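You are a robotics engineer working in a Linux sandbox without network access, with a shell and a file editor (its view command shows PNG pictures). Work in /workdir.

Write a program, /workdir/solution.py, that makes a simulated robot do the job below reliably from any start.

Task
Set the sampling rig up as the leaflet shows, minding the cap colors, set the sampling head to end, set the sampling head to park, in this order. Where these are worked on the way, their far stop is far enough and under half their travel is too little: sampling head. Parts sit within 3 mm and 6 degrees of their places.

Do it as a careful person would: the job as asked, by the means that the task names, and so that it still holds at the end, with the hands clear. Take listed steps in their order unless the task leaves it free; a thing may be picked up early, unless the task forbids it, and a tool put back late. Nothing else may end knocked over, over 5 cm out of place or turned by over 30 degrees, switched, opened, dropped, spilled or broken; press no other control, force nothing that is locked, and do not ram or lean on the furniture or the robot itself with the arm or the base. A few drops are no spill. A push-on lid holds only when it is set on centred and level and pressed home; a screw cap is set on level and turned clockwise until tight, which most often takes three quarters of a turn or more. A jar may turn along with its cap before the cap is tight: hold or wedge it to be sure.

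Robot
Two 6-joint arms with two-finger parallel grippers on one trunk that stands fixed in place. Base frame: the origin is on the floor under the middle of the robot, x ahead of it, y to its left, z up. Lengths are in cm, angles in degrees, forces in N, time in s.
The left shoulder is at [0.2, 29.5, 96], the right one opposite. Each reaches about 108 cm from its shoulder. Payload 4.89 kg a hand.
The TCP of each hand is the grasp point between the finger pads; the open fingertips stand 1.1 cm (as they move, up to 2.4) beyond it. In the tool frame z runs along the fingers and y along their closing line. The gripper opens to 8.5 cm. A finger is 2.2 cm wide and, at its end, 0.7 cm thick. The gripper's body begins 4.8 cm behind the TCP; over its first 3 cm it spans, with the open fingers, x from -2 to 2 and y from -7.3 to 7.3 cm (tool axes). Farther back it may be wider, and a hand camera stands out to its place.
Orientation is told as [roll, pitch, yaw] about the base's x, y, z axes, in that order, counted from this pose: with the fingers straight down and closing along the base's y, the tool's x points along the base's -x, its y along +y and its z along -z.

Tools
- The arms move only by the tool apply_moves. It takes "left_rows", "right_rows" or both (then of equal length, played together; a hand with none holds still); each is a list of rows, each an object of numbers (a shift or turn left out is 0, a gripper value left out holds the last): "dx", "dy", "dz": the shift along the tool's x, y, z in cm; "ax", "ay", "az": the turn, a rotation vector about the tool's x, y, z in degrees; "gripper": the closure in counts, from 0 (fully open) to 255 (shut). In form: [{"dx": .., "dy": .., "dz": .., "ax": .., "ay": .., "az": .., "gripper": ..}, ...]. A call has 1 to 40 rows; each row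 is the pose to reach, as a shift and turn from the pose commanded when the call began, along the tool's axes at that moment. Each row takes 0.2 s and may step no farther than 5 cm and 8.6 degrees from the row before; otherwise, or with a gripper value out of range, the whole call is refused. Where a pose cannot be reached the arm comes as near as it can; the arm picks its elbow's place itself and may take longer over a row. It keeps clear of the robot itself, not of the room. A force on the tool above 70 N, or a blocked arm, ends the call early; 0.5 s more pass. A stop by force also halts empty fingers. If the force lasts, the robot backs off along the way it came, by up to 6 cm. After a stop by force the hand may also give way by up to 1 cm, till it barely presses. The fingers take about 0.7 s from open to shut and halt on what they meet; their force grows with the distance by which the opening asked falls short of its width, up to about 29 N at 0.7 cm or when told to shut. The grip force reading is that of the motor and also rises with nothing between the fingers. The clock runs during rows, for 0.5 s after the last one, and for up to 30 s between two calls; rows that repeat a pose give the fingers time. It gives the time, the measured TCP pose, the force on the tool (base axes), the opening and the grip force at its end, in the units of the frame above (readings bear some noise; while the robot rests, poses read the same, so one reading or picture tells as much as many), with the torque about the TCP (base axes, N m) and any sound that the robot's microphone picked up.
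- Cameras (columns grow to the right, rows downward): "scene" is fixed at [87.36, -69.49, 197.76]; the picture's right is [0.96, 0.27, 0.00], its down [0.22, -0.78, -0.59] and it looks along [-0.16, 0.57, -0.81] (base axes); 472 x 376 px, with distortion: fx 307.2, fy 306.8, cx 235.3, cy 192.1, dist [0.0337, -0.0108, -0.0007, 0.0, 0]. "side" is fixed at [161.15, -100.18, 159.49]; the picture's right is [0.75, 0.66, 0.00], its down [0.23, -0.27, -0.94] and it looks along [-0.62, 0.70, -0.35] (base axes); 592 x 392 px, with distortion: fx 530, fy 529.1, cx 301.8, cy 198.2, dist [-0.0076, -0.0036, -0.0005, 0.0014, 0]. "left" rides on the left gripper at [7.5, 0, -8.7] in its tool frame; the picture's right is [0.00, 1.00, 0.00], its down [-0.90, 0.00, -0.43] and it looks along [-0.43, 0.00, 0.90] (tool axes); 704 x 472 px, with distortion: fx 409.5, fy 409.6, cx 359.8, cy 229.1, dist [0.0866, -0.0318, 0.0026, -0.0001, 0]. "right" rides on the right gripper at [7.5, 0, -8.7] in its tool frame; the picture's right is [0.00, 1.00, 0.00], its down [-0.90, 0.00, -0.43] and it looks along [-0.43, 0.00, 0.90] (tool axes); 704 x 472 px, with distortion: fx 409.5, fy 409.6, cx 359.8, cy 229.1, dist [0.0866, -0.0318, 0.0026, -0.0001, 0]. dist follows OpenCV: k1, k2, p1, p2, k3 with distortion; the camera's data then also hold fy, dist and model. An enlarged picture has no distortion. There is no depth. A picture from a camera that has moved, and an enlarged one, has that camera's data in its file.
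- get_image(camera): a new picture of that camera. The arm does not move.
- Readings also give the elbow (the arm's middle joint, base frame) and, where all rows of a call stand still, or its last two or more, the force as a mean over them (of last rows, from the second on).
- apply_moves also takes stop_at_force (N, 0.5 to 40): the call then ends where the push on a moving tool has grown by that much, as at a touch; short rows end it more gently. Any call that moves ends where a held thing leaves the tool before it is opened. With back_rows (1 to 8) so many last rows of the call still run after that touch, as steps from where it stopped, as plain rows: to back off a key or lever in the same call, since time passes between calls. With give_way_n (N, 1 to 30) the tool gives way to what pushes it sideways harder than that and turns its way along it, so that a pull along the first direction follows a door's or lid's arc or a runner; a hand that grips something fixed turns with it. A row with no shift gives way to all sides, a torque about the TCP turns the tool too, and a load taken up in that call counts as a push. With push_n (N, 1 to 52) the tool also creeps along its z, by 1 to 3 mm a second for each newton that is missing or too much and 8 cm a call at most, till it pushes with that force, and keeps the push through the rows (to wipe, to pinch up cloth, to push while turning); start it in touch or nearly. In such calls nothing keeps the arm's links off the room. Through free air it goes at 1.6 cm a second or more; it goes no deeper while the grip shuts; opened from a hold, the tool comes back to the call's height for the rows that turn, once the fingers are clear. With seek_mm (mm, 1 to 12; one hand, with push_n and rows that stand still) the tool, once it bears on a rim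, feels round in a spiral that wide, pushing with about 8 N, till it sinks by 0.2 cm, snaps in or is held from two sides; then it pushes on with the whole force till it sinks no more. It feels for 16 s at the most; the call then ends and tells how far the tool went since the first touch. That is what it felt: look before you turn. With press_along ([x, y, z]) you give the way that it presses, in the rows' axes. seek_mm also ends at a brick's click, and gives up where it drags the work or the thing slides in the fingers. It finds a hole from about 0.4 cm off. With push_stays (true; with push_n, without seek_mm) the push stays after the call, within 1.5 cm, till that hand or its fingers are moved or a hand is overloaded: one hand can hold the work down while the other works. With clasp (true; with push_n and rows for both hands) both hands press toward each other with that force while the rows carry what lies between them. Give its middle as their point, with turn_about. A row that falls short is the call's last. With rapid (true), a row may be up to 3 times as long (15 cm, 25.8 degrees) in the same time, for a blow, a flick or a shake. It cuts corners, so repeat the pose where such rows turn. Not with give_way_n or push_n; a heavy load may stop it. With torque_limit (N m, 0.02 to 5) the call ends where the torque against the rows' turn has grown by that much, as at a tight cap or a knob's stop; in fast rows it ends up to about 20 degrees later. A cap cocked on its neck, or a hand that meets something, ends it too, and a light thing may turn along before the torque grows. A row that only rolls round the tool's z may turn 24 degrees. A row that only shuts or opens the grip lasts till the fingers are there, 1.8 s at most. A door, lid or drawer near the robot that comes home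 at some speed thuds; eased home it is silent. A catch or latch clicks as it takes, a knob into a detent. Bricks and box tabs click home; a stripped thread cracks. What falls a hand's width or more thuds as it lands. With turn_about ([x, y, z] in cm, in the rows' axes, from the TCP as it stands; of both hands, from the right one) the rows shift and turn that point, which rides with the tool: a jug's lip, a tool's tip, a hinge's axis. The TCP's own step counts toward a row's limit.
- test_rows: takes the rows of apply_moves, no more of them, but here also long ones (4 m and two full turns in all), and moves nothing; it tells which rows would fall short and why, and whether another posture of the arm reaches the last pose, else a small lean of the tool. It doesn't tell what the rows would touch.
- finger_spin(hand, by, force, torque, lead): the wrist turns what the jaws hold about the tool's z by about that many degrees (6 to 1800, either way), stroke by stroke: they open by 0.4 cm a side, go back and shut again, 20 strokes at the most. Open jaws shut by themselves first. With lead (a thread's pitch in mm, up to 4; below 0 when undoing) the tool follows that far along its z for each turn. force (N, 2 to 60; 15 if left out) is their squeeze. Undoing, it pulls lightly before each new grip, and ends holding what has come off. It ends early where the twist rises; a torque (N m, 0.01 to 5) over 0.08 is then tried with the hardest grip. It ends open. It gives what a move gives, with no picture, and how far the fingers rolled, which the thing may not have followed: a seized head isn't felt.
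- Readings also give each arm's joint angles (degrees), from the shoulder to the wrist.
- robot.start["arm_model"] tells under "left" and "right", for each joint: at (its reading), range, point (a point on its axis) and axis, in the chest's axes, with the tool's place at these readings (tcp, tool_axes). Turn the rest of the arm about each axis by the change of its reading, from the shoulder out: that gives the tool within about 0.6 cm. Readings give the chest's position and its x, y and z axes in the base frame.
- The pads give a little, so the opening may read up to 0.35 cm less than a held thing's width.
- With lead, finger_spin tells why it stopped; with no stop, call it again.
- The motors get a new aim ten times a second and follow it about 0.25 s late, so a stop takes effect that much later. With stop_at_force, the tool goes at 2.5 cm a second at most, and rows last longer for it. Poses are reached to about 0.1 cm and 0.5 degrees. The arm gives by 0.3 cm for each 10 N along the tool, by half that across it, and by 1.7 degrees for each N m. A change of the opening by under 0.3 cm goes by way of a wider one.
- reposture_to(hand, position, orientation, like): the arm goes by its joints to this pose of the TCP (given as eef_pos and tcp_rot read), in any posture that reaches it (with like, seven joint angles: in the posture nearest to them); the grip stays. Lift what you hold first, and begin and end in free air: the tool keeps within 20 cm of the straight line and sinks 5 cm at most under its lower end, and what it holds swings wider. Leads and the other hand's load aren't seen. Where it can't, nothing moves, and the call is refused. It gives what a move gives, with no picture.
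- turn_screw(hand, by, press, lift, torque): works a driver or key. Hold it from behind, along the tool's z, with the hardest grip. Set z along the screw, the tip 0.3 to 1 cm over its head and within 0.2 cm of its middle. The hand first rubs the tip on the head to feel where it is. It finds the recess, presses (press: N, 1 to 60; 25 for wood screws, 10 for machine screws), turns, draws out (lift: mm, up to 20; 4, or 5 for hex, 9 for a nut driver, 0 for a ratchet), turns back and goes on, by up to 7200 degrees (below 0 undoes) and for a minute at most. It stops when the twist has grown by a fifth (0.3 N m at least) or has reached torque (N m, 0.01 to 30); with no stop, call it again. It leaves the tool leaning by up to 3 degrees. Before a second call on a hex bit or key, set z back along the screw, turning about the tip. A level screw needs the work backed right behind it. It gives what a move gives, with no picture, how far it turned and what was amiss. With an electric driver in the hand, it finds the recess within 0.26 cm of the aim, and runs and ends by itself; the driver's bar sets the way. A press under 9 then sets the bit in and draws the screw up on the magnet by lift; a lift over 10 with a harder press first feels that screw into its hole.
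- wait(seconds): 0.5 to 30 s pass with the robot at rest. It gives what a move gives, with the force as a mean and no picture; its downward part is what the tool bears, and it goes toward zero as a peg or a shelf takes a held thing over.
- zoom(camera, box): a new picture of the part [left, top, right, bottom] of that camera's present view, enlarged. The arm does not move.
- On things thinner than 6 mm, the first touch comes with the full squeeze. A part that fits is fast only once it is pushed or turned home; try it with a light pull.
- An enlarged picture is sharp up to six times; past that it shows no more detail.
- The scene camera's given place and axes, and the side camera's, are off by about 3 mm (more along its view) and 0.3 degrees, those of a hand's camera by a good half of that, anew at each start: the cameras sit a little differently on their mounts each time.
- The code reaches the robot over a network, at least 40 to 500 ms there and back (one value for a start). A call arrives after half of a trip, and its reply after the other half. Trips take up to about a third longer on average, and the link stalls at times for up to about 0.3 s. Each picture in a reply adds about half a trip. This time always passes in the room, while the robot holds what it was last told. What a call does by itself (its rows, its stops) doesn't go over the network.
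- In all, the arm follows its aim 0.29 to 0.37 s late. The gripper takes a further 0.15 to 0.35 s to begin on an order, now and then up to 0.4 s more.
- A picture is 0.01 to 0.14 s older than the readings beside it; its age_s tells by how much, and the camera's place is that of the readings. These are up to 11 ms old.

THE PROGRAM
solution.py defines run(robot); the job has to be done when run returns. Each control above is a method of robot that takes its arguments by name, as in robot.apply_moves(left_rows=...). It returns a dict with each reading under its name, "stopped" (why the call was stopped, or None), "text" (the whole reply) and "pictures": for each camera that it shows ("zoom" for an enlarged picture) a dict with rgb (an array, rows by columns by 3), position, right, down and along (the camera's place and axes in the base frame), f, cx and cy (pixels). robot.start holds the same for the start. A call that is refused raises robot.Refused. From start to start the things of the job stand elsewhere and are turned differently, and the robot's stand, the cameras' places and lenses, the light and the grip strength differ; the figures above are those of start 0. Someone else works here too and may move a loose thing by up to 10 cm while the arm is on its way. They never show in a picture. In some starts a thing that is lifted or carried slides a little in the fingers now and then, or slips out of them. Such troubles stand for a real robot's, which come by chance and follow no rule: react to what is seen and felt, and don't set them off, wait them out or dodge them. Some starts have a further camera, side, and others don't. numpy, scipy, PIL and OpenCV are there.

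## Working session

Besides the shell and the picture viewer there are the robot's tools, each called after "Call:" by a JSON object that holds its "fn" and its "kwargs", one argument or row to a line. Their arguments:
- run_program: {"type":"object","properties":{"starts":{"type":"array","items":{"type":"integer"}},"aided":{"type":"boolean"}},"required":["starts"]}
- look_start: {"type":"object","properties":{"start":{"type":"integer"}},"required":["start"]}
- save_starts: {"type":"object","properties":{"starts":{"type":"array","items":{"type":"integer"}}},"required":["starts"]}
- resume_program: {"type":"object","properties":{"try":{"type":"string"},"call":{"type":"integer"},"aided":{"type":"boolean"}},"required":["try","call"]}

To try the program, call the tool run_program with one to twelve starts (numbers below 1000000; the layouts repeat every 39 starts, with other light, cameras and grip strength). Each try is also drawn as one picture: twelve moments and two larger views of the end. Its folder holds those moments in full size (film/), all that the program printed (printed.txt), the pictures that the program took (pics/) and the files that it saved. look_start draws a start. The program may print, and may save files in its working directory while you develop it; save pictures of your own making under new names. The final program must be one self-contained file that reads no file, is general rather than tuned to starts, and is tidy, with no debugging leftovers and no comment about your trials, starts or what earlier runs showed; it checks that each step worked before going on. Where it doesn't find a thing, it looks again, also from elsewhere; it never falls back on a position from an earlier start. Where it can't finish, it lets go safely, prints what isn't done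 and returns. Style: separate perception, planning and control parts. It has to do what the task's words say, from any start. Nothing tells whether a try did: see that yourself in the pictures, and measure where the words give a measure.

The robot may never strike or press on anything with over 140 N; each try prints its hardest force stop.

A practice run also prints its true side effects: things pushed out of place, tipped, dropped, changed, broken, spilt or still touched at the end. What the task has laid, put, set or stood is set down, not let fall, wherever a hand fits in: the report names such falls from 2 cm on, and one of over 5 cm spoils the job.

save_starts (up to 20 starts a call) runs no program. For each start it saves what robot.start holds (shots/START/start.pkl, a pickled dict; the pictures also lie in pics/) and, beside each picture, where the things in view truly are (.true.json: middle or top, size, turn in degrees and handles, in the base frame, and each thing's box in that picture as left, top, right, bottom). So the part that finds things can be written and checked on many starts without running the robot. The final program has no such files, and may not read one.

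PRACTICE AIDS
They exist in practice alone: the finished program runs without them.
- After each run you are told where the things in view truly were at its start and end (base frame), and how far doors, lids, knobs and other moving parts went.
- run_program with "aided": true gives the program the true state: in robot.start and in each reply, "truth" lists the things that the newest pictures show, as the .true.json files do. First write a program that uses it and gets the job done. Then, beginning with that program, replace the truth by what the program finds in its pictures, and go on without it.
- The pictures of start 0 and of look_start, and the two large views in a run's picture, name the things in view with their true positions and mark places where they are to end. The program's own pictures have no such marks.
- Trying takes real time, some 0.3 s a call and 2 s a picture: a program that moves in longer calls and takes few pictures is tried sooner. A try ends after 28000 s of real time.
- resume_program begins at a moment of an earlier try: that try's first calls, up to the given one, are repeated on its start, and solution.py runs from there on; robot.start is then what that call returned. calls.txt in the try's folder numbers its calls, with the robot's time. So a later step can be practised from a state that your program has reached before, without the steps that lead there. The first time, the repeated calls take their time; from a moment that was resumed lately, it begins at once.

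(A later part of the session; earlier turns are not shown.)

```bash
cd /workdir; cat src/f_routes.py src/g_moves.py | cut -c1-200 | head -330
```

```text
from c_views import *  # build: drop

# =====================================================================================
# Planning: free space, routes and viewpoints
# =====================================================================================


def carry_balls(T, balls):
    return np.column_stack([apply(T, balls[:, :3]), balls[:, 3]])


def clearance(balls, solids, far):
    """For each set of balls (..., n, 4): its least distance from the solids, or far if that is more."""
    least = np.full(balls.shape[:-1], far)
    if least.size:
        low, high = balls[..., :3].reshape(-1, 3).min(axis=0), balls[..., :3].reshape(-1, 3).max(axis=0)
        for solid in solids:
            if solid.distance((low + high) / 2) < np.linalg.norm(high - low) / 2 + balls[..., 3].max() + far:
                least = np.minimum(least, solid.distance(balls[..., :3]) - balls[..., 3])
    return least.min(axis=-1)


class Body:
    """Balls that move as one, sorted into bunches so that those far from a solid can be passed over."""

    def __init__(self, balls):
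        bunches = [balls]
        while len(bunches[0]) > 20:
            bunches = [half for b in bunches
                       for half in np.array_split(b[np.argsort(b[:, np.ptp(b[:, :3], axis=0).argmax()])], 2)]
        self.bunches = np.array([np.resize(bunch, bunches[0].shape) for bunch in bunches])
        self.middles = self.bunches[..., :3].mean(axis=1)
        self.extents = (np.linalg.norm(self.bunches[..., :3] - self.middles[:, None], axis=-1) + self.bunches[..., 3]).max(axis=1)
        self.middle = self.middles.mean(axis=0)
        self.extent = (np.linalg.norm(self.middles - self.middle, axis=1) + self.extents).max()

    def clearance(self, T, solids, far):
        """For each pose: the least distance from the solids, or far if that is more."""
        shape, T = T.shape[:-2], T.reshape(-1, 4, 4)
        least, middle, middles = np.full(len(T), far), apply(T, self.middle), apply(T, self.middles)
        for solid in solids:
            near = np.flatnonzero(solid.distance(middle) - self.extent < least)
            if len(near):
                at, bunch = np.nonzero(solid.distance(middles[near]) - self.extents < least[near, None])
                balls = self.bunches[bunch]
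                gaps = solid.distance(apply(T[near[at]], balls[..., :3])) - balls[..., 3]
                np.minimum.at(least, near[at], gaps.min(axis=1))
        return least.reshape(shape)


def line(a, b, step=1.5, turn_step=5.0):
    """Poses along the straight way from a to b, both included."""
    twist = turn_of(b[:3, :3] @ a[:3, :3].T)
    count = int(np.ceil(max(np.linalg.norm(b[:3, 3] - a[:3, 3]) / step, np.linalg.norm(twist) / turn_step, 1)))
    share = np.linspace(0, 1, count + 1)[:, None]
    return pose(a[:3, 3] * (1 - share) + b[:3, 3] * share, turn(share * twist) @ a[:3, :3])


@dataclass
class Space:
    """What one arm has to keep clear of. gaps: the openings it goes with; load: balls that cover what it holds."""
    kinematics: Kinematics
    solids: list
    gaps: tuple = (FULL_GAP,)
    load: np.ndarray = field(default_factory=lambda: np.zeros((0, 4)))

    def __post_init__(self):
        self.solids = self.solids + waiting_arm(-np.sign(self.kinematics.base[1]))

    def arm_room(self, T):
        """Room that the arm's links have at tool poses T (< 0: out of reach or too near something)."""
        _, chain, room = self.kinematics.solve(T)
        ok = room > 0
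        room[ok] = np.minimum(room[ok], clearance(link_balls(chain[ok]), self.solids, 6.0) - 0.7)
        return room

    @cached_property
    def hand(self):
        between = [beads((0, -gap / 2, z), (0, gap / 2, z), PAD_HALF, 1.2) for gap in self.gaps
                   for z in fingertip(gap) - np.array([PAD_HALF, 3.2])]
        return Body(np.vstack([*map(finger_balls, self.gaps), *between, HAND_BODY, self.load]))

    def hand_room(self, T, far):
        return self.hand.clearance(T, self.solids, far)

    def allows(self, path, margin):
        """Whether a path keeps the margin, which may taper to the room there is at its two ends."""
        q = self.kinematics.solve(path)[0]
        arm = self.arm_room(path)
        if np.abs(np.diff(q, axis=0)).max(initial=0) > 30 or arm.min() < min(0.0, arm[0] - 0.2):
            return False
        hand = self.hand_room(path, margin)
        run = np.concatenate([[0], np.cumsum(np.linalg.norm(np.diff(path[:, :3, 3], axis=0), axis=1))])
        taper = np.minimum(hand[0] + 0.2 * np.maximum(run - 5, 0), hand[-1] + 0.2 * np.maximum(run[-1] - run - 5, 0))
        return bool(np.all(hand >= np.minimum(margin, taper - 0.1) - 1e-6))

    def sidestep(self, T, margin):
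        """The way from T to the nearest pose from which the hand can rise past everything."""
        steps = [reach * heading(azimuth) + rise * UP
                 for reach, rise in ((1.5, 1), (3, 1.5), (6, 2), (3, -0.3)) for azimuth in range(0, 360, 45)]
        for step in [0 * UP, *steps]:
            aside = shifted(T, step)
            rise = line(aside, shifted(aside, 16 * UP))
            rise = rise[np.cumprod(self.kinematics.solve(rise)[2] > 0) > 0]
            if len(rise) > 2 and self.allows(np.concatenate([line(T, aside, 0.7), rise[1:]]), margin):
                return line(T, aside, 0.7) if step.any() else T[None]
        return T[None]

    def escapes(self, T, margin):
        """A few longer ways out from T, to the roomiest places around it."""
        knee = shifted(T, 1.5 * UP)
        ways = [np.concatenate([line(T, knee), line(knee, shifted(T, reach * heading(azimuth) + rise * UP))[1:]])
                for reach, rise in ((8, 3), (15, 3), (15, 9)) for azimuth in range(0, 360, 30)]
        ends = np.array([way[-1] for way in ways])
        order = np.argsort(-self.hand_room(ends, 8.0) - self.arm_room(ends))
        return itertools.islice((ways[k] for k in order if self.allows(ways[k], margin)), 3)

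    def swing(self, a, b):
        """Poses from a to b with all joints moving evenly."""
        qa, qb = self.kinematics.solve(np.stack([a, b]))[0]
        path = self.kinematics.forward(np.linspace(qa, qb, int(np.abs(qb - qa)[:3].sum() / 1.5 + np.abs(qb - qa).max() / 4) + 2))
        path[0], path[-1] = a, b
        return path

    def way_out(self, start, height):
        """A path carried on till it is at least this high, straight up or drawing back toward the shoulder."""
        T = start[-1]
        rise = max(height - T[2, 3], 0.0)
        inward = unit((self.kinematics.base - T[:3, 3]) * [1, 1, 0])
        for back in (0, 5, 10, 16):
            top = shifted(T, rise * UP + back * inward)
            if self.kinematics.solve(top)[2] > 0:
                knee = shifted(T, min(rise, 3.0) * UP)
                return np.concatenate([start, line(T, knee)[1:], line(knee, top)[1:]])
        return None

    def route(self, a, b, floor):
        """A free path between two tool poses, with as wide a margin as may be; None if there is none."""
        def ends():
            for margin in (2.5, 1.5, 0.6):
                start, end = self.sidestep(a, margin), self.sidestep(b, margin)
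                yield start, end, margin
            yield from ((way, end, margin) for way in self.escapes(a, margin))
            yield from ((start, way, margin) for way in self.escapes(b, margin))

        return next((path for path in (self.link(*choice, floor) for choice in ends()) if path is not None), None)

    def link(self, start, end, margin, floor):
        """A free path that begins along one short one and ends back along another, as low as may be; None if there is none."""
        tried = set()
        for height in floor + np.array([0, 9, 12, 16, 21, 26, 31, 37, 44]):
            key = (max(height, start[-1, 2, 3]), max(height, end[-1, 2, 3]))
            rise, fall = self.way_out(start, height), self.way_out(end, height)
            if key in tried or rise is None or fall is None:
                continue
            tried.add(key)
            for middle in (line(rise[-1], fall[-1]), self.swing(rise[-1], fall[-1])):
                path = np.concatenate([rise, middle[1:], fall[-2::-1]])
                if self.allows(path, margin):
                    return path
        return self.detour(start, end, margin, floor)

    def detour(self, start, end, margin, floor):
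        """A link by way of poses drawn in toward the shoulder."""
        for height, reach in itertools.product((12, 22, 32, 40), (42, 52, 34)):
            rise, fall = self.way_out(start, floor + height), self.way_out(end, floor + height)
            if rise is None or fall is None:
                continue
            legs = [rise]
            for top in (rise[-1], fall[-1]):
                out = unit((top[:3, 3] - self.kinematics.base) * [1, 1, 0])
                drawn_in = pose(self.kinematics.base * [1, 1, 0] + reach * out + (floor + 36) * UP,
                                frame_along((0, 0, 0), -UP, top[:3, 0])[:3, :3])
                legs.append(self.swing(legs[-1][-1], drawn_in)[1:])
            path = np.concatenate(legs + [self.swing(legs[-1][-1], fall[-1])[1:], fall[-2::-1]])
            if self.allows(path, margin):
                return path
        return None


def tool_poses_facing(target, distances, tilts, azimuths, rolls=(0,), above=0.0):
    """Tool poses whose camera faces the target, tilted from straight down toward each azimuth.

    above: by how many degrees the target is to appear above the middle of the picture.
    """
    distance, tilt, azimuth, roll = np.array(list(itertools.product(distances, tilts, azimuths, rolls)), float).T
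    R = (turn(azimuth[:, None] * UP) @ turn(tilt[:, None] * [0, -1, 0]) @ turn([180, 0, 0]) @ turn([0, 0, -90])
         @ turn(roll[:, None] * UP))
    return pose(target - distance[:, None] * R[:, :, 2], R @ turn([-above, 0, 0])) @ inverse(CAMERA_MOUNT)


def hidden(cameras, points, solids):
    """For each pose of a hand's camera, the share of the points that lie behind solids, by the fingers or out of the picture."""
    eyes, local = cameras[:, :3, 3], apply(inverse(cameras), points)
    across, down = local[..., 0] / local[..., 2], local[..., 1] / local[..., 2]
    covered = (np.abs(across) > 0.8) | (down < -0.52) | (down > 0.05)
    for k, point in enumerate(points):
        rays, lengths = unit(eyes - point), np.linalg.norm(eyes - point, axis=1)
        for solid in solids:
            if solid.distance(point) > 0:
                covered[:, k] |= solid.entry(point, rays) < lengths
    return covered.mean(axis=1)


def viewpoints(space, now, points, occluders, distance, tilt, axis, earlier):
    """Tool poses, with costs, for a picture of the points from about this distance and tilt to an axis, unlike the earlier."""
    target = points.mean(axis=0)
    tools = tool_poses_facing(target, distance * np.array([1, 1.25, 1.6]), range(2, 63, 12), range(0, 360, 20), (-35, 0, 35), 10)
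    tools = tools[space.arm_room(tools) > 0.3]
    tools = tools[space.hand_room(tools, 3.0) > 2.5]
    eyes = (tools @ CAMERA_MOUNT)[:, :3, 3]
    joints = space.kinematics.solve(np.concatenate([now[None], tools]))[0]
    cost = (np.abs(angle_between(eyes - target, axis) - tilt) / 15 + 3 * (np.linalg.norm(eyes - target, axis=1) / distance - 1)
            + np.abs(joints[1:] - joints[0]).max(axis=1) / 120 + 8 * hidden(tools @ CAMERA_MOUNT, points, occluders))
    for view in earlier:
        if view.inside(view.project(target)):
            cost += 3 * np.maximum(1 - angle_between(eyes - target, view.eye - target) / 35, 0)
    order = np.argsort(cost)[:4]
    return list(zip(cost[order], tools[order]))
from e_parts import *  # build: drop
from f_routes import *  # build: drop

# =====================================================================================
# Planning: what is where, and how to move a part
# =====================================================================================

BACK_OFF = 6.0
OVER_RIM = 1.2
PLAY = 0.7
RELAY_COST = 7.0
CHANCE = np.random.default_rng(0)  # varies viewpoints and passing places, so that a second attempt is not like the first


@dataclass
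class Seat:
    """The pose in which a part is to be left, and how deep it sits there. A passing place has no name."""
    T: np.ndarray
    depth: float = 0.0
    name: str = None


@dataclass
class World:
    """What is known of the bench. misses: tool poses at which something went wrong."""
    stage: np.ndarray
    board: np.ndarray
    travel: float = 0.0
    parts: list = field(default_factory=list)
    misses: list = field(default_factory=list)

    @property
    def head(self):
        return self.stage @ pose([0, HEAD_PARK - self.travel, HEAD_HEIGHT])

    @property
    def leaflet(self):
        return self.board @ LEAFLET_BY_BOARD

    def supports(self):
        return [BENCH.carried(self.board), BOARD.carried(self.board), PLATE.carried(self.stage)]

    def fixtures(self):
        return ([solid.carried(self.stage) for solid in GANTRY + RINGS + STOPS]
                + [solid.carried(self.head) for solid in HEAD_SOLIDS]
                + [solid.carried(self.board) for solid in [SLEEVE, *BOARD_RACKS]]
                + [solid.carried(self.leaflet) for solid in LEAFLET_SOLIDS])

    def surroundings(self):
        return ROBOT_SOLIDS + [solid.carried(self.board) for solid in APPARATUS]

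    def loose(self, *without):
        return [solid for part in self.parts if part not in without for solid in part.solids()]

    def occluders(self, *without):
        return self.supports()[1:] + self.fixtures() + self.loose(*without)

    def solids(self, *without):
        return self.supports() + self.fixtures() + self.surroundings() + self.loose(*without)

    def seated(self, name):
        return next((part for part in self.parts if part.seat == name), None)

    def riders(self):
        """The parts that sit in the head."""
        body = HEAD_BODY.carried(self.head)
        return [part for part in self.parts if any(body.distance(solid.T[:3, 3]) < 1.5 for solid in part.solids())]

    def slid(self, travel):
        """This world with the head, and all that it carries, at another place on its rail."""
        shift, riders = (self.travel - travel) * self.stage[:3, 1], self.riders()
        parts = [Part(part.kind, shifted(part.T, shift), part.seat) if part in riders else part for part in self.parts]
        return World(self.stage, self.board, travel, parts, self.misses)

    def seat(self, name):
        """A seat by its name: "block", "well 1" to "well 5" from the PARK side, a ring's, "pocket 1" or 2, "hole"."""
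        word, _, number = name.partition(" ")
        if word == "well":
            foot = [*np.add(BLOCK_SEAT, WELLS[int(number) - 1]), KINDS["block"].height - WELL_DEPTH]
            return Seat(self.stage @ pose(foot), WELL_DEPTH, name)
        if word == "pocket":
            return Seat(self.head @ pose([*POCKETS[int(number) - 1], -POCKET_DEPTH]), POCKET_DEPTH, name)
        if word == "hole":
            return Seat(self.head @ pose([*SYRINGE_HOLE, -HUB_HEIGHT]), HUB_HEIGHT, name)
        if word == "block":
            return Seat(self.stage @ pose([*BLOCK_SEAT, 0]), STOP_HEIGHT, name)
        return Seat(self.stage @ pose([*CUP_SEATS[word], 0]), RING_HEIGHT, name)

    def sleeve(self):
        return Seat(self.board @ pose([*SLEEVE.T[:2, 3], SLEEVE.T[2, 3] + SLEEVE.half[2] - HUB_HEIGHT]), HUB_HEIGHT)

    def in_the_way(self, part, seat):
        """The other parts that stand in this one, or where it has to come down to its seat."""
        way = Body(load_balls(part.kind)), line(seat.T, shifted(seat.T, (seat.depth + OVER_RIM) * UP))
        return [other for other in self.parts if other is not part and other.kind.name != "block"
                and (way[0].clearance(way[1], other.solids(), 1.0).min() < -0.1 and not other.seat
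                     or part.kind.name == "block" and part.solids()[0].distance(other.T[:3, 3]) < -0.3)]

    def level_under(self, points):
        """The height of the bench, board or plate at each place."""
        level = np.full(points.shape[:-1], self.board[2, 3])
        for solid in self.supports()[1:]:
            top = solid.T[2, 3] + solid.half[2]
            level = np.where(solid.distance(points * [1, 1, 0] + top * UP) < 0.01, top, level)
        return level

    def free_places(self, part, attitude):
        """The poses in which a part turned like this can rest on a level place, and how much room it has in each."""
        balls = carry_balls(pose(R=attitude), load_balls(part.kind))
        corners = np.vstack([section.corners() for section in part.kind.sections]) @ attitude.T
        foot = np.append((attitude @ part.kind.middle)[:2], corners[:, 2].min())
```

```bash
cd /workdir; sed -n 110,420p src/g_moves.py
```

```text
        corners = np.vstack([section.corners() for section in part.kind.sections]) @ attitude.T
        foot = np.append((attitude @ part.kind.middle)[:2], corners[:, 2].min())
        x, y = CHANCE.uniform(0, 1.5, 2)
        grid = apply(self.board, lattice(np.arange(x - 11.5, 16, 1.5), np.arange(y - 19, 56, 1.5), [0])[:, :3])
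        grid[:, 2] = self.level_under(grid)
        rims = grid[:, None] + ((corners[::3] - foot)[:, None] + circle(0.8, 0, count=4)).reshape(-1, 3)
        grid = grid[(np.ptp(self.level_under(rims), axis=1) == 0) & (WORK_TOP.carried(self.board).distance(rims).max(axis=1) < 0)]
        reserved = box("block seat", (-2, 2), (-7.5, 7.5), (0, 3)).carried(self.seat("block").T)
        solids = self.fixtures() + self.surroundings() + self.loose(part) + [reserved, PLUG.carried(self.board)]
        room = Body(balls).clearance(pose((grid - foot)[:, None] + np.outer([0, 6], UP)), solids, 5.0).min(axis=1)
        for step in self.supports()[1:]:
            beside = grid[:, 2] < step.T[2, 3]
            room[beside] = np.minimum(room[beside], Body(balls).clearance(pose(grid[beside] - foot), [step], 5.0) + 1.0)
        overhead = np.min([solid.distance(grid + 15 * UP) for solid in solids], axis=0)
        return pose(grid - foot, attitude)[room > 1.2], np.minimum(room, overhead - 5)[room > 1.2]


def sits_in(part, seat):
    """Whether a part is at a seat, to well within what the task allows."""
    return np.linalg.norm(part.middle - apply(seat.T, part.kind.middle)) < 0.27 and angle_between(part.T[:3, 2], UP) < 6


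def centred(kind, held):
    """A part's pose in tool axes once the pads have squared it up between them."""
    line_of_pads = np.array([0.0, 1.0, 0.0])
    z = unit(held[:3, 2] * [1, 0, 1])
    x = line_of_pads * np.sign(held[1, 0]) if kind.name == "block" else held[:3, 0]
    centre = apply(held, kind.middle) * [1, 0, 1]
    return frame_along(centre - kind.height / 2 * z, z, x)


def seating(seat, near, held, kind):
    """The tool pose next to a given one that puts a part held like this at the seat's pose."""
    now = near @ held
    x = seat[:3, 0] * np.sign(dot(seat[:3, 0], now[:3, 0])) if kind.name == "block" else now[:3, 0]
    return frame_along(seat[:3, 3], seat[:3, 2], x) @ inverse(held)


def load_balls(kind):
    """Balls that cover a part, in its own axes."""
    if kind.name == "block":
        return np.vstack([lattice([-0.8, 0.8], np.linspace(-6.3, 6.3, 9), [1.3], 1.3), lattice([-2, 2], [-7.5, 7.5], [0, 2.6])])
    return np.vstack([beads(s.T[:3, 3] - (s.half[2] - 0.5 * s.half[0]) * UP, s.T[:3, 3] + (s.half[2] - 0.5 * s.half[0]) * UP,
                            s.half[0], 0.8) for s in kind.sections if s.name not in OPENINGS])


def grasp_pose(kind, tilt, low, reach):
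    """The tool's pose in the part's axes, leaning by tilt about its closing line.

    The pads' corners come down to the height low, and at most as far as reach beyond the part's axis.
    """
    sine, cosine = abs(np.sin(np.radians(tilt))), abs(np.cos(np.radians(tilt)))
    across, height = min(1.2 * sine, reach - PAD_HALF * cosine), low + PAD_HALF * sine
    R = turn([0, tilt, 0]) @ TOOL_DOWN
    pad_end = np.array([-np.sign(tilt) * across, 0, height if abs(tilt) <= 90 else kind.height - height])
    return pose(pad_end - fingertip(kind.width) * R[:, 2], R)


def pad_cover(kind, grasp):
    """How far inside the pads' edges the part's axis comes in a grasp."""
    x, _, z = apply(inverse(grasp), np.outer(np.linspace(0.15, kind.height - 0.15, 40), UP)).T
    return np.minimum(PAD_HALF - np.abs(x), fingertip(kind.width) - z).max()


@cache
def grasps_of(name):
    """The grasps of a kind of part (or of the knob), and how much each is to be avoided."""
    kind, options = {**KINDS, "knob": KNOB_KIND}[name], []
    tilts = [0] + [sign * tilt for tilt in (15, 30, 45, 60, 75, 89, 91, 105, 120, 135) for sign in (1, -1)]
    reaches = sorted({3.0, kind.width / 2 - 0.25, 0.5}, reverse=True) if name != "syringe" else [3.0, 1.2]
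    for tilt, (rank, low), reach in itertools.product(tilts, enumerate(kind.grip_heights), reaches):
        T, cost = grasp_pose(kind, tilt, low, reach), 0.5 * rank + 0.5 * reaches.index(reach) + 0.3 * (tilt < 0)
        if reach < 3 and (abs(tilt) < 40 or name in ("block", "knob") or np.allclose(T, options[-1][0])) or pad_cover(kind, T) < 0.25:
            continue
        if name != "block":
            options.append((T, cost))
        elif abs(tilt) < 50:
            options += [(pose([0, along, 0], turn([0, 0, 90])) @ T, cost + abs(along)) for along in (0, -1.5, 1.5, -3, 3)]
    return np.array([T for T, _ in options]), np.array([cost for _, cost in options])


def backed_off(T, distance=BACK_OFF):
    return shifted(T, -distance * T[..., :3, 2])


def lift_for(part):
    """How far a part has to rise to be free of any holder."""
    return HUB_HEIGHT + 1.8 if part.kind.name == "syringe" and part.T[2, 2] > 0.8 else 4.0


@cache
def gripping_hand(width, play):
    """The hand as it comes to a part of this width, with the pads where they will be once shut on it."""
    balls = np.vstack([finger_balls(width + play), pad_balls(width - 0.1), HAND_BODY])
    balls[balls[:, 3] > 0, 3] += 0.4
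    return Body(balls)


class Dock:
    """The ways in which one hand can hold a part at one place: a cost for each grasp and spin about the part's axis."""

    def __init__(self, kinematics, world, kind, T, lift, grasps, without=(), least_room=0.1):
        self.width, self.lift, self.least_room = kind.width, lift, least_room
        self.space = Space(kinematics, world.solids(*without))
        self.groups = [[s] for s in world.supports()] + [
            [s for s in world.fixtures() + world.surroundings() if s.name != kind.name], world.loose(*without)]
        if kind.name != "block":
            T = frame_along(T[:3, 3], T[:3, 2], -UP if abs(T[2, 2]) < 0.99 else world.stage[:3, 0])
        spins = np.arange(0, 360, 180.0 if kind.name == "block" else 10.0)
        self.tools = T @ pose(R=turn(spins[:, None] * UP)) @ grasps[:, None]
        self.cost = np.full(self.tools.shape[:2], np.inf)
        self.checked = np.zeros(self.cost.shape, bool)
        ends = np.stack([self.tools, backed_off(self.tools), shifted(self.tools, lift * UP)])
        reach = kinematics.solve(ends)[2].min(axis=0)
        ok = (reach > 0) & (self.tools[..., 2, 2] < 0.05)
        lean = angle_between(self.tools[..., :3, 2], -UP) / 45
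        stretch = np.maximum(4 - reach, 0) if kind.name == "syringe" else 0.3 * np.maximum(3 - reach, 0)
        self.extra = stretch + 0.6 * lean**2 + 0.25 * lean**4
        for miss in world.misses:
            alike = np.linalg.norm(self.tools[..., :3, 3] - miss[:3, 3], axis=-1) < 1.0
            self.extra += 3.0 * alike * (np.abs(dot(self.tools[..., :3, 1], miss[:3, 1])) > 0.93)
        plug = PLUG.carried(world.board)
        self.extra += 1.0 * (plug.distance(self.tools[..., :3, 3] + 2.4 * self.tools[..., :3, 2]) < 0.5 * kind.width + 0.8)
        self.cost[ok] = self.extra[ok] + self.crowding(self.tools[ok][:, None])

    def crowding(self, paths, play=PLAY):
        """The cost of how near the hand comes to things along each path."""
        total = np.zeros(len(paths))
        for group in self.groups:
            ok = np.isfinite(total)
            room = gripping_hand(self.width, play).clearance(paths[ok], group, 0.7).min(axis=-1)
            total[ok] += np.where(room < self.least_room, np.inf, 3 * ((0.7 - room) / 0.6) ** 2)
        return total

    def best(self, grasp):
        """The best spin for this grasp, checked along the hand's way in and out."""
        while True:
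            at = grasp, np.argmin(self.cost[grasp])
            if self.checked[at] or np.isinf(self.cost[at]):
                return at
            T = self.tools[at]
            path = np.concatenate([line(backed_off(T), T, 0.8), line(T, shifted(T, self.lift * UP), 0.8)])
            jump = np.abs(np.diff(self.space.kinematics.solve(path)[0], axis=0)).max()
            free = jump < 30 and self.space.arm_room(path[::2]).min() > 0
            self.cost[at] = self.extra[at] + self.crowding(path[None])[0] if free else np.inf
            self.checked[at] = True

    def opening(self, T):
        """The widest useful opening with which to come to a tool pose."""
        path = line(backed_off(T), T, 0.8)[None]
        least = self.crowding(path)[0]
        return self.width + next(play for play in (2.0, 1.5, 1.1, PLAY) if self.crowding(path, play)[0] <= least + 0.4)


@dataclass
class Move:
    """One hand takes a part at the tool pose pick, coming with this opening, and leaves it at a seat."""
    side: str
    part: Part
    seat: Seat
    pick: np.ndarray
    place: np.ndarray
    opening: float
    cost: float


class Planner:
    """Chooses hands and grasps, and passing places where a part cannot go straight to its seat."""

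    def __init__(self, kinematics, world):
        self.kinematics, self.world = kinematics, world

    def docks(self, kind, T, lift, without):
        return {side: Dock(kinematics, self.world, kind, T, lift, grasps_of(kind.name)[0], without)
                for side, kinematics in self.kinematics.items()}

    def join(self, part, seat, picks, places):
        """The cheapest move between two sets of docks; None if no grasp suits both."""
        moves = []
        for side in self.kinematics:
            pick, place = picks[side], places[side]
            while True:
                total = grasps_of(part.kind.name)[1] + pick.cost.min(axis=1) + place.cost.min(axis=1)
                grasp = np.argmin(total)
                if np.isinf(total[grasp]):
                    break
                a, b = pick.best(grasp), place.best(grasp)
                if grasps_of(part.kind.name)[1][grasp] + pick.cost[a] + place.cost[b] <= total[grasp]:
                    moves.append(Move(side, part, seat, pick.tools[a], place.tools[b], pick.opening(pick.tools[a]), total[grasp]))
                    break
        return min(moves, key=lambda move: move.cost, default=None)

    def resting_places(self, part, attitude, toward, count):
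        """Places at which to leave a part turned like this, well apart and best first."""
        poses, room = self.world.free_places(part, attitude)
        spots = apply(poses, part.kind.middle)
        spans = [np.linalg.norm(spots - kinematics.base, axis=1) for kinematics in self.kinematics.values()]
        near_edge = np.maximum(-7 - apply(inverse(self.world.board), spots)[:, 0], 0)
        badness = (2 * np.maximum(4.5 - room, 0) + 0.3 * np.maximum(np.max(spans, axis=0) - 78, 0) + 0.3 * near_edge
                   + 0.05 * (np.linalg.norm(spots - part.middle, axis=1) + np.linalg.norm(spots - toward, axis=1))
                   + CHANCE.uniform(0, 1, len(spots)))
        chosen = []
        for k in np.argsort(badness):
            if len(chosen) < count and all(np.linalg.norm(spots[k] - other) > 7 for other in [*spots[chosen], part.middle]):
                chosen.append(k)
        return [Seat(T) for T in poses[chosen]]

    def passing_places(self, part, toward):
        """Places at which to leave a part for a while, best first. One that does not stand may be laid on its side."""
        name, stands = part.kind.name, part.T[2, 2] > 0.7
        if name == "block":
            yaws = azimuth_of(part.T[:3, 0]), azimuth_of(self.world.stage[:3, 0])
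            return [seat for yaw in yaws for seat in self.resting_places(part, turn(yaw * UP), toward, 4)]
        upright = [] if name == "syringe" else self.resting_places(part, np.eye(3), toward, 8)
        if stands and upright:
            return upright
        lying = [self.resting_places(part, frame_along(0 * UP, axis)[:3, :3], toward, 3)
                 for axis in heading(azimuth_of(part.middle) + CHANCE.normal([145, 215, 180, 105, 255], 10))]
        lying = [seat for rank in itertools.zip_longest(*lying) for seat in rank if seat]
        return [self.world.sleeve()] * (name == "syringe") + lying[:5] + upright[:3] + lying[5:] + upright[3:]

    def first_move(self, part, seat, ignored=()):
        """The first move that brings a part toward its seat, with the cost of all of them; None if there is none."""
        kind, without = part.kind, (part, *ignored)
        picks = self.docks(kind, part.T, lift_for(part), without)
        if all(np.isinf(dock.cost).all() for dock in picks.values()):
            return None
        places = self.docks(kind, seat.T, seat.depth + OVER_RIM, without)
        best = self.join(part, seat, picks, places)
        if best and best.cost < RELAY_COST + 2 or kind.name == "syringe" and part.T[2, 2] > 0.9:
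            return best
        for tried, stop in enumerate(self.passing_places(part, seat.T[:3, 3])):
            if best and best.cost < RELAY_COST + 2 + tried:
                break
            between = self.docks(kind, stop.T, stop.depth + 4.0, without)
            first = self.join(part, stop, picks, between)
            second = first and self.join(part, seat, between, places)
            if second or first and part.T[2, 2] < 0.7:
                first.cost += RELAY_COST + (second.cost if second else 20)
                best = min(first, best or first, key=lambda move: move.cost)
        return best

    def move_aside(self, part, away_from):
        """A move that takes a part to a passing place well away from a point; None if there is none."""
        picks = self.docks(part.kind, part.T, lift_for(part), [part])
        for stop in self.passing_places(part, part.middle):
            if np.linalg.norm(stop.T[:3, 3] - away_from) > 10:
                move = self.join(part, stop, picks, self.docks(part.kind, stop.T, stop.depth + 4.0, [part]))
                if move:
                    return move
        return None

    def clearing_move(self, part, seat):
        """A move that takes away a neighbour which hinders the hand; None if none would help."""
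        neighbours = [other for other in self.world.parts
                      if other is not part and not other.seat and other.kind.name not in ("block", "syringe")
                      and min(solid.distance(other.middle) for solid in part.solids()) < 9]
        options = []
        for ignored in [[other] for other in neighbours] + [neighbours] * (len(neighbours) > 1):
            then = (len(ignored) == 1 or not options) and self.first_move(part, seat, ignored)
            ignored = sorted(ignored, key=lambda other: np.linalg.norm(other.middle - part.middle))
            move = then and next(filter(None, (self.move_aside(other, part.middle) for other in ignored)), None)
            if move:
                move.cost += RELAY_COST * len(ignored) + then.cost
                options.append(move)
        return min(options, key=lambda move: move.cost, default=None)

    def next_move(self, part, seat):
        """The move to make next so that a part gets to its seat; None if there is none."""
        for other in self.world.in_the_way(part, seat):
            return self.move_aside(other, seat.T[:3, 3])
        move = self.first_move(part, seat)
        if move and move.cost < 18:
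            return move
        return min(filter(None, (move, self.clearing_move(part, seat))), key=lambda m: m.cost, default=None)

    def placing(self, side, part, held, seat, near):
        """The tool pose that seats a part held like this (its pose in tool axes), near a given one; None if there is none."""
        dock = Dock(self.kinematics[side], self.world, part.kind, seat.T, seat.depth + OVER_RIM, inverse(held)[None], [part], -0.08)
        dock.extra += np.linalg.norm(turn_of(near[:3, :3].T @ dock.tools[0, :, :3, :3]), axis=-1) / 60
        dock.cost += dock.extra
        at = dock.best(0)
        return dock.tools[at] if np.isfinite(dock.cost[at]) else None

    def slide(self, goal):
        """The hand, the grip on the knob and the opening that take the head farthest toward a travel, and how far."""
        grasps, dislike = grasps_of("knob")
        count = int(abs(goal - self.world.travel) / 4) + 2
        options = []
        for side, kinematics in self.kinematics.items():
            worst = None
            for reached, travel in enumerate(np.linspace(self.world.travel, goal, count)):
                world = self.world.slid(travel)
                dock = Dock(kinematics, world, KNOB_KIND, world.head @ KNOB_FOOT, 0.0, grasps)
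                first = dock if worst is None else first
                worst = dock.cost if worst is None else np.maximum(worst, dock.cost)
                cost = worst + dislike[:, None] + 2 * np.abs(dot(dock.tools[..., :3, 1], world.stage[:3, 0]))
                for at in zip(*np.unravel_index(np.argsort(cost, axis=None)[:20], cost.shape)):
                    a, b = first.tools[at], dock.tools[at]
                    path = np.concatenate([line(backed_off(a), a), line(a, b), line(b, backed_off(b))])
                    smooth = np.abs(np.diff(kinematics.solve(path)[0], axis=0)).max() < 30
                    if reached and np.isfinite(cost[at]) and smooth and dock.space.arm_room(path).min() > 0:
                        options.append((cost[at] - 10 * reached, side, a, first, travel))
                        break
        if not options:
            return None
        _, side, grip, dock, travel = min(options, key=lambda option: option[0])
        return side, grip, dock.opening(grip), travel
```

```bash
cd /workdir; cat src/j_handler.py src/h_arm.py
```

```text
from i_scout import *  # build: drop

# =====================================================================================
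# Control: picking, seating and sliding
# =====================================================================================

NEEDLE_SEARCHES = ([(0, pivot) for pivot in (0, 3, -3, 6, -6, 9, -9)],  # shift along the closing line, turn about it
                   [(aside, pivot) for pivot in (0, 4, -4) for aside in (0, 0.45, -0.45)])


class Handler:
    """Carries out planned moves, checking each stage by sight and touch."""

    def __init__(self, cell, scout):
        self.cell, self.scout = cell, scout

    @property
    def world(self):
        return self.cell.world

    def holds(self, width):
        return width - 0.7 < self.cell.arm.gap < width + 0.35

    def let_go(self, opening, rise=0.0):
        """Opens the fingers and draws them back."""
        cell, arm = self.cell, self.cell.arm
        arm.set_gap(max(opening, arm.gap + 0.6), rise)
        cell.load = None
        arm.move(backed_off(arm.aim), 0.4)

    def close_in(self, T, width, opening):
        """Comes to a tool pose by touch and shuts the fingers on something of this width."""
        arm = self.cell.arm
        arm.move(backed_off(T, 4.5), 0.3)
        if arm.feel([T], 6.0, 2.0) and np.linalg.norm(arm.T[:3, 3] - T[:3, 3]) > 0.2:
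            problem = "the hand met something on its way in"
        else:
            arm.set_gap(0.0)
            if self.holds(width):
                return
            problem = f"the fingers shut to {arm.gap:.1f} cm instead of {width:.1f} cm"
        self.world.misses.append(T)
        self.let_go(opening)
        raise Trouble(problem)

    def pick_up(self, move):
        cell, part = self.cell, move.part
        arm, grasp = cell.use(move.side), inverse(part.T) @ move.pick
        cell.go(backed_off(move.pick), move.opening)
        if not self.scout.confirm(part):
            self.world.misses += [move.pick] * (part not in self.world.parts)
            raise Trouble("things are not as they were measured")
        self.close_in(part.T @ grasp, part.kind.width, move.opening)
        held = inverse(arm.T) @ part.T
        cell.load = part, centred(part.kind, held)
        part.seat, part.views = None, []
        arm.move(shifted(arm.aim, lift_for(part) * UP), 0.25)

    def hover(self, seat, near):
        """Brings the part in hand over its seat. Returns the tool pose that seats it, near a given one; None if there is none."""
        cell = self.cell
        place = cell.planner.placing(cell.arm.side, *cell.load, seat, near)
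        if place is not None:
            cell.go(shifted(place, (seat.depth + OVER_RIM) * UP))
        return place

    def line_up_by_sight(self, seat, place):
        """Yields tool poses that seat the part, each after a look at how it is held."""
        cell, attempts = self.cell, 0
        for _ in range(6):
            (part, held), place = cell.load, self.hover(seat, place)
            if place is None or attempts == 2:
                return
            self.scout.look_in_hand()
            ends = np.outer([0, part.kind.height], UP)
            if np.linalg.norm(apply(cell.load[1], ends) - apply(held, ends), axis=1).max() < 0.3:
                attempts += 1
                yield seating(seat.T, place, cell.load[1], part.kind)

    def line_up_by_touch(self, seat, near):
        """Yields a tool pose for each way in which the syringe may have pivoted: its hub hides the needle from the camera."""
        cell = self.cell
        for guesses in NEEDLE_SEARCHES:
            part, held = cell.load
            hub = pose(apply(held, part.kind.sections[0].T[:3, 3]))
            for aside, pivot in guesses:
                cell.load = part, nudged(hub, [0, aside, 0, 0, pivot, 0]) @ inverse(hub) @ held
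                place = self.hover(seat, near)
                if place is not None:
                    yield place
            cell.load = part, held
            self.scout.look_in_hand()

    def lower(self, seat, place):
        """Lowers the part in hand till it bears, and works it in if it catches. Tells whether it is then in."""
        arm = self.cell.arm

        def left():
            return arm.T[2, 3] - place[2, 3]

        arm.move(shifted(place, (seat.depth + OVER_RIM - 0.2) * UP), 0.3)
        if not arm.feel([shifted(place, -1.0 * UP)], 3.0, 0.6 if seat.depth < 4 else 1.0):
            return False
        if not seat.depth:
            return left() < OVER_RIM - 0.25
        for way in (dict(push_n=7.0, give_way_n=1.5), dict(push_n=8.0, seek_mm=4.0)):
            if left() < 0.27 or left() > min(seat.depth + 0.7, 7.5):
                break
            arm.press_down(2 if "seek_mm" in way else 5 + int(left() / 0.32), **way)
        return left() < np.clip(0.45 * seat.depth, 0.35, 1.5)

    def release(self, seat):
        """Lets go of the part in hand at a seat."""
        part = self.cell.carried()
        part.T, part.seat = frame_along(seat.T[:3, 3], seat.T[:3, 2], part.T[:3, 0]), seat.name
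        self.let_go(part.kind.width + PLAY + 0.1, 0.12)
        self.scout.picture(part.middle)

    def put_down(self, seat, place):
        cell, arm = self.cell, self.cell.arm
        line_up = self.line_up_by_touch if seat.depth == HUB_HEIGHT else self.line_up_by_sight
        for place in line_up(seat, place):
            if self.lower(seat, place):
                return self.release(seat)
            arm.move(shifted(arm.aim, (place[2, 3] + seat.depth + OVER_RIM - arm.aim[2, 3]) * UP), 0.25)
        self.world.misses.append(place)
        raise Trouble(f"the {cell.carried().kind.name} does not go in")

    def has_slipped_out(self):
        """Tells whether the part has left the hand; if so, it is to be looked for below."""
        cell, part = self.cell, self.cell.carried()
        cell.arm.set_gap(0.0)
        if self.holds(part.kind.width):
            return False
        cell.load = None
        part.T = shifted(part.T, (self.world.level_under(part.middle) + 1 - part.middle[2]) * UP)
        self.scout.lose(part)
        cell.arm.set_gap(part.kind.width + 1.5)
        return True

    def set_down_as_held(self):
        """Lowers the part in hand onto the nearest free place as it is, till it touches, and lets go."""
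        cell, part = self.cell, self.cell.carried()
        for seat in cell.planner.resting_places(part, part.T[:3, :3], part.middle, 8):
            place = seat.T @ inverse(cell.load[1])
            if cell.go_to_any([(cell.arm.side, shifted(place, 2 * UP))]):
                if cell.arm.feel([shifted(place, -2 * UP)], 3.0, 0.8):
                    return self.release(seat)
        raise Trouble(f"there is no free place for the {part.kind.name}")

    def empty_hand(self):
        """After trouble: sets down whatever is still in the hand, properly if that can be done."""
        cell = self.cell
        for attempt in range(5):
            try:
                if cell.load is None or self.has_slipped_out():
                    return
                part, held = cell.carried(), cell.load[1]
                stops = cell.planner.passing_places(part, part.middle)[attempt:] if attempt < 3 else []
                places = ((stop, cell.planner.placing(cell.arm.side, part, held, stop, cell.arm.T)) for stop in stops)
                stop, place = next(((stop, place) for stop, place in places if place is not None), (None, None))
                return self.put_down(stop, place) if stop else self.set_down_as_held()
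            except Trouble as trouble:
                print(f"Setting down again: {trouble}.")
        raise Trouble("the part in hand could not be set down")

    def carry_out(self, move):
        self.pick_up(move)
        self.put_down(move.seat, move.place)
        if move.seat.T[2, 3] + move.seat.depth > self.world.head[2, 3] - 1:
            self.scout.find_head()

    def draw_head(self, goal):
        """Takes the head by its knob as far toward an end of the rail as one grip can, feeling for the stop."""
        cell, world = self.cell, self.world
        way = np.sign(goal - HEAD_TRAVEL / 2)
        plan = cell.planner.slide(goal + 0.6 * way)
        if plan is None:
            raise Trouble("the knob cannot be reached")
        side, grip, opening, reach = plan
        arm, start, along = cell.use(side), world.travel, -world.stage[:3, 1]
        cell.go(backed_off(grip), opening)
        self.close_in(grip, KNOB_KIND.width, opening)
        grip = arm.aim
        try:
            if way * (reach - start) > 2.5:
                arm.feel([shifted(grip, (reach - start - 2 * way) * along)], 12.0, 2.5)
            arm.feel([shifted(grip, (reach - start) * along)], 5.0, 0.6)
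        finally:
            self.scout.note_travel(float(np.clip(start + dot(arm.T[:3, 3] - grip[:3, 3], along), 0, HEAD_TRAVEL)))
            self.let_go(opening)

    def slide_to(self, goal):
        """Slides the head to its stop at one end of the rail, and sees that it is there."""
        for _ in range(6):
            try:
                self.draw_head(goal)
            except Trouble as trouble:
                print(f"Sliding again: {trouble}.")
            self.scout.find_head()
            if abs(self.world.travel - goal) < 0.3:
                return
        raise Trouble("the head does not reach its stop")
from g_moves import *  # build: drop

# =====================================================================================
# Control: the arms
# =====================================================================================

TIGHT = 1.0
ASTRAY = 0.6


class Trouble(Exception):
    """A step that did not work out."""


class NoWay(Trouble):
    """A motion that could not be planned, or that the arm cannot follow. Nothing has been touched."""


class Arm:
    """Moves one hand along given poses. aim: the pose last commanded, as far as the readings tell it."""

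    def __init__(self, robot, side):
        self.robot, self.side = robot, side
        self.kinematics = Kinematics(robot.start, side)
        self.mount_error = np.zeros(6)
        self.lens = View(robot.start["pictures"][side], side)
        self.cast = colour_cast(self.lens)
        self.note(robot.start)
        self.aim, self.readings = self.T, 1

    def note(self, reply):
        side = self.side
        tilt = Rotation.from_euler("xyz", reply[f"{side}_tcp_rot"], degrees=True).as_matrix()
        self.T = pose(reply[f"{side}_eef_pos"], tilt @ TOOL_DOWN)
        self.gap = reply[f"{side}_finger_gap"]
        self.force = np.array(reply.get(f"{side}_mean force", reply[f"{side}_wrist_force"]), float)
        self.stopped = reply["stopped"]

    def command(self, poses, gap=None, **options):
        """One call of apply_moves through the poses. Returns how far (cm) from the last one the hand ended."""
        local = inverse(self.aim) @ np.asarray(poses)
        rows = [dict(zip(("dx", "dy", "dz", "ax", "ay", "az"), map(float, [*T[:3, 3], *turn_of(T[:3, :3])])))
                for T in local]
        if gap is not None:
            rows[0]["gripper"] = int(np.clip(round(255 * (1 - gap / FULL_GAP)), 0, 255))
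        try:
            self.note(self.robot.apply_moves(**{f"{self.side}_rows": rows}, **options))
        except self.robot.Refused as refusal:
            raise Trouble(f"a move was refused ({refusal})") from refusal
        error = inverse(poses[-1]) @ self.T
        step = np.concatenate([error[:3, 3], turn_of(error[:3, :3])])
        miss = max(np.linalg.norm(step[:3]), 0.3 * np.linalg.norm(step[3:]))
        if self.stopped or "push_n" in options:
            self.aim, self.readings = self.T, 0
        elif self.readings and miss < ASTRAY and np.linalg.norm(self.force) > 5:
            self.aim = poses[-1]
        else:
            self.readings = self.readings + 1 if miss < ASTRAY else 1
            trust = max(1 / self.readings, 0.6 if np.linalg.norm(step[:3]) > 0.2 else 0.1)
            self.aim = nudged(poses[-1], trust * step)
        return miss

    def follow(self, path, pace=1.0, gap=None, corrections=2):
        """Runs along a path at a pace (one, or one for each of its steps), easing in and out, and lets the arm settle."""
        path = np.concatenate([self.aim[None], path[1:]])
        turns = Rotation.from_matrix(path[:, :3, :3])
        effort = np.maximum(np.linalg.norm(np.diff(path[:, :3, 3], axis=0), axis=1) / 4.0,
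                            np.degrees((turns[1:] * turns[:-1].inv()).magnitude()) / 7.5)
        run = np.concatenate([[0], np.cumsum(effort / pace + 1e-9)])
        ramp = np.array([0.25, 0.6])
        strides = np.concatenate([ramp, np.ones(max(int(np.ceil(run[-1] - 2 * ramp.sum())), 0)), ramp[::-1]])
        at = np.minimum(np.cumsum(strides) / strides.sum() * run[-1], run[-1])
        poses = pose(np.column_stack([np.interp(at, run, path[:, k, 3]) for k in range(3)]),
                     Slerp(run, turns)(at).as_matrix())
        poses = np.concatenate([poses, poses[-1:]])
        while len(poses):
            swung = np.linalg.norm(turn_of(self.aim[:3, :3].T @ poses[:, :3, :3]), axis=1) > 160
            count = min(40, int(np.argmax(swung)) if swung.any() else len(poses))
            miss = self.command(poses[:count], gap)
            if self.stopped:
                raise Trouble(f"the {self.side} arm was held up on its way ({self.stopped})")
            if miss > (2.0 if corrections else ASTRAY):
                raise NoWay(f"the {self.side} arm fell short")
            if miss > ASTRAY:
                return self.follow(np.concatenate([self.aim[None], poses[count - 1:]]), np.min(pace), None, corrections - 1)
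            poses, gap = poses[count:], None

    def move(self, T, pace):
        self.follow(line(self.aim, T), pace)

    def draw_back(self, path):
        """Goes a few steps back along a path on which the hand has been held up."""
        away = inverse(self.T) @ path
        nearest = np.argmin(np.linalg.norm(away[:, :3, 3], axis=1) + 0.3 * np.linalg.norm(turn_of(away[:, :3, :3]), axis=1))
        self.follow(np.concatenate([self.aim[None], path[max(nearest - 1, 0)::-1][:3]]), 0.2)

    def feel(self, goals, force, speed):
        """Goes straight from pose to pose (speed in cm/s) till something is touched. Tells whether something was."""
        legs = [line(a, b, 0.2 * speed, speed)[1:] for a, b in zip([self.aim, *goals], goals)]
        poses = np.concatenate(legs + [goals[-1:]])
        for first in range(0, len(poses), 40):
            if self.command(poses[first:first + 40], stop_at_force=force) > ASTRAY or self.stopped:
                return True
        return False

    def press_down(self, rows, **options):
        """Presses straight down with a set force for so many rows."""
        self.command([self.aim] * rows, press_along=[float(v) for v in -self.aim[2, :3]], **options)

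    def set_gap(self, gap, rise=0.0):
        self.command([shifted(self.aim, rise * UP)] * 2, gap)

    def picture(self, target=None, width=None):
        """A picture from this hand; with a target, enlarged so that it spans that width (cm) there."""
        if target is None:
            picture = self.robot.get_image(camera=self.side)["pictures"][self.side]
        else:
            self.lens.T = self.T @ CAMERA_MOUNT
            half = self.lens.size / 2 * np.clip(width * self.lens.scale_at(target) / self.lens.size[0], 1 / 6, 0.95)
            middle = np.clip(self.lens.project(target), half, self.lens.size - half)
            edges = [int(round(v)) for v in (*(middle - half), *(middle + half))]
            picture = self.robot.zoom(camera=self.side, box=edges)["pictures"]["zoom"]
        view = View(picture, self.side, self.gap, self.cast)
        view.T = nudged(view.reported, self.mount_error)
        return view


class Workcell:
    """Both arms, of which one works while the other waits aside. load: the part in hand and its pose in tool axes."""

    def __init__(self, robot):
        self.arms = {side: Arm(robot, side) for side in OTHER}
        self.usable = list(self.arms)
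        self.world = self.arm = self.load = None

    @property
    def planner(self):
        return Planner({side: self.arms[side].kinematics for side in self.usable}, self.world)

    def carried(self):
        """The part in hand, with its pose brought up to date; None if the hand is empty."""
        if self.load is None:
            return None
        part, held = self.load
        part.T = self.arm.T @ held
        return part

    def space(self, arm, gap=None):
        if self.world is None:
            return Space(arm.kinematics, ROBOT_SOLIDS)
        if self.load is None or arm is not self.arm:
            return Space(arm.kinematics, self.world.solids(), (arm.gap, gap) if gap else (arm.gap,))
        part, held = self.load
        return Space(arm.kinematics, self.world.solids(part), (arm.gap,), carry_balls(held, load_balls(part.kind)))

    def go(self, T, gap=None):
        """Takes the working hand to a pose, setting its opening on the way."""
        space = self.space(self.arm, gap)
        path = space.route(self.arm.aim, T, BENCH_HEIGHT + PLATE_HEIGHT)
        if path is None:
            raise NoWay(f"the {self.arm.side} arm found no free way")
        self.travel(path, space.hand_room(path, 6.0), gap)

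    def travel(self, path, room, gap):
        """Runs along a path, the slower the less room there is; where it is tight, by touch."""
        room = np.minimum(room[1:], room[:-1])
        pace = np.clip(ndimage.minimum_filter1d(room, 5) / 5, 0.3, 1.0 if self.load is None else 0.75)
        for tight, steps in itertools.groupby(range(len(room)), lambda k: room[k] < TIGHT):
            steps = np.array(list(steps))
            try:
                if not tight:
                    self.arm.follow(path[steps[0]:steps[-1] + 2], pace[steps], gap)
                    gap = None
                elif self.arm.feel(path[steps + 1], 10.0, 2.5):
                    raise Trouble(f"the {self.arm.side} arm touched something on its way")
            except Trouble:
                self.arm.draw_back(path[:steps[-1] + 2])
                raise
        if gap is not None:
            self.arm.set_gap(gap)

    def park(self):
        if self.arm is not None:
            outward = 55 if self.arm.side == "left" else -55
            self.go(pose(self.arm.kinematics.base * [1, 1, 0] + 38 * heading(outward) + 134 * UP, turn(outward * UP) @ TOOL_DOWN))
            self.arm = None

    def use(self, side):
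        if self.arm is not self.arms[side]:
            self.park()
            self.arm = self.arms[side]
        return self.arm

    def make_ready(self):
        """Draws each hand out from under its shoulder and parks it."""
        for side in self.arms:
            arm = self.use(side)
            out = (arm.T[:3, 3] - arm.kinematics.base) * [1, 1, 0]
            if np.linalg.norm(out) < 33:
                arm.move(shifted(arm.aim, 33 * unit(out) - out), 1.0)
        self.park()

    def go_to_any(self, options):
        """Goes to the first of these (side, tool pose) that there is a way to. Tells whether there was one."""
        for side, T in options:
            self.use(side)
            try:
                self.go(T)
                return True
            except NoWay:
                continue
        return False
```

```bash
cd /workdir; ls data/set | cut -c1-3 | sort | uniq -c; python3 - <<'E'
import glob,cv2,numpy as np,sys
fs=sorted(glob.glob('/workdir/data/set/030_*.png'))
rng=np.random.default_rng(1)
sys.path.insert(0,'src')
from b_shapes import *
import c_views
print([n for n in dir(c_views) if n.isupper()])
E
grep -n "CLASSES\|LABELS" src/*.py | head
```

```text
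     31 007
    168 008
    354 009
    288 010
    306 011
    188 012
     27 014
    142 015
    709 016
    380 017
   1427 018
   1126 019
   1261 020
   2583 021
['APPARATUS', 'BENCH', 'BENCH_HEIGHT', 'BLOCK_SEAT', 'BOARD', 'BOARD_RACKS', 'CAMERA_MOUNT', 'CAP_COLOURS', 'CLASSES', 'CUP_SEATS', 'FINGER_TINT', 'FROM_OTHER_CHANNELS', 'FULL_GAP', 'GANTRY', 'HAND_BODY', 'HEAD_BODY', 'HEAD_HEIGHT', 'HEAD_PARK', 'HEAD_SOLIDS', 'HEAD_TRAVEL', 'HUB_HEIGHT', 'KINDS', 'KNOB', 'KNOB_FOOT', 'KNOB_KIND', 'LABELS', 'LABEL_HALF', 'LEAFLET_BY_BOARD', 'LEAFLET_SOLIDS', 'LINK_RADII', 'OTHER', 'PAD_HALF', 'PLATE', 'PLATE_HEIGHT', 'PLUG', 'POCKETS', 'POCKET_DEPTH', 'RINGS', 'RING_HEIGHT', 'RING_RADIUS', 'ROBOT_SOLIDS', 'SLEEVE', 'STOPS', 'STOP_HEIGHT', 'SYRINGE_HOLE', 'TOOL_DOWN', 'UNSURVEYED', 'UP', 'WELLS', 'WELL_DEPTH', 'WELL_PITCH', 'WORK_TOP']
src/b_shapes.py:132:LABELS = {"park": (3.5, 16.2), "end": (3.5, -16.2)}
src/b_shapes.py:219:CLASSES = (["nothing"] + [f"{colour} cap" for colour in CAP_COLOURS]
src/d_rig.py:36:              for x, y in LABELS.values()]
src/d_rig.py:71:            T = pose(spot - turns @ [*LABELS[label], 0] + (BENCH_HEIGHT + PLATE_HEIGHT) * UP, turns)
src/d_rig.py:74:                spots = apply(T, np.array([[*LABELS[name], 0]]) + np.outer([-1.6, 0, 1.6, -4.5, 4.5], [0, 1, 0]))
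src/e_parts.py:10:          ("conv", 32, 32), ("up", 32, 16), ("conv", 16, 32), ("out", 32, len(CLASSES))]
src/e_parts.py:60:    total = view.labels[[CLASSES.index(name) for name in set(names)]].sum(axis=0, dtype=np.float32) / 255
src/e_parts.py:121:    classes = np.array([CLASSES.index(section.name) for section in sections])[entries.argmin(axis=0)[hit][seen]]
```

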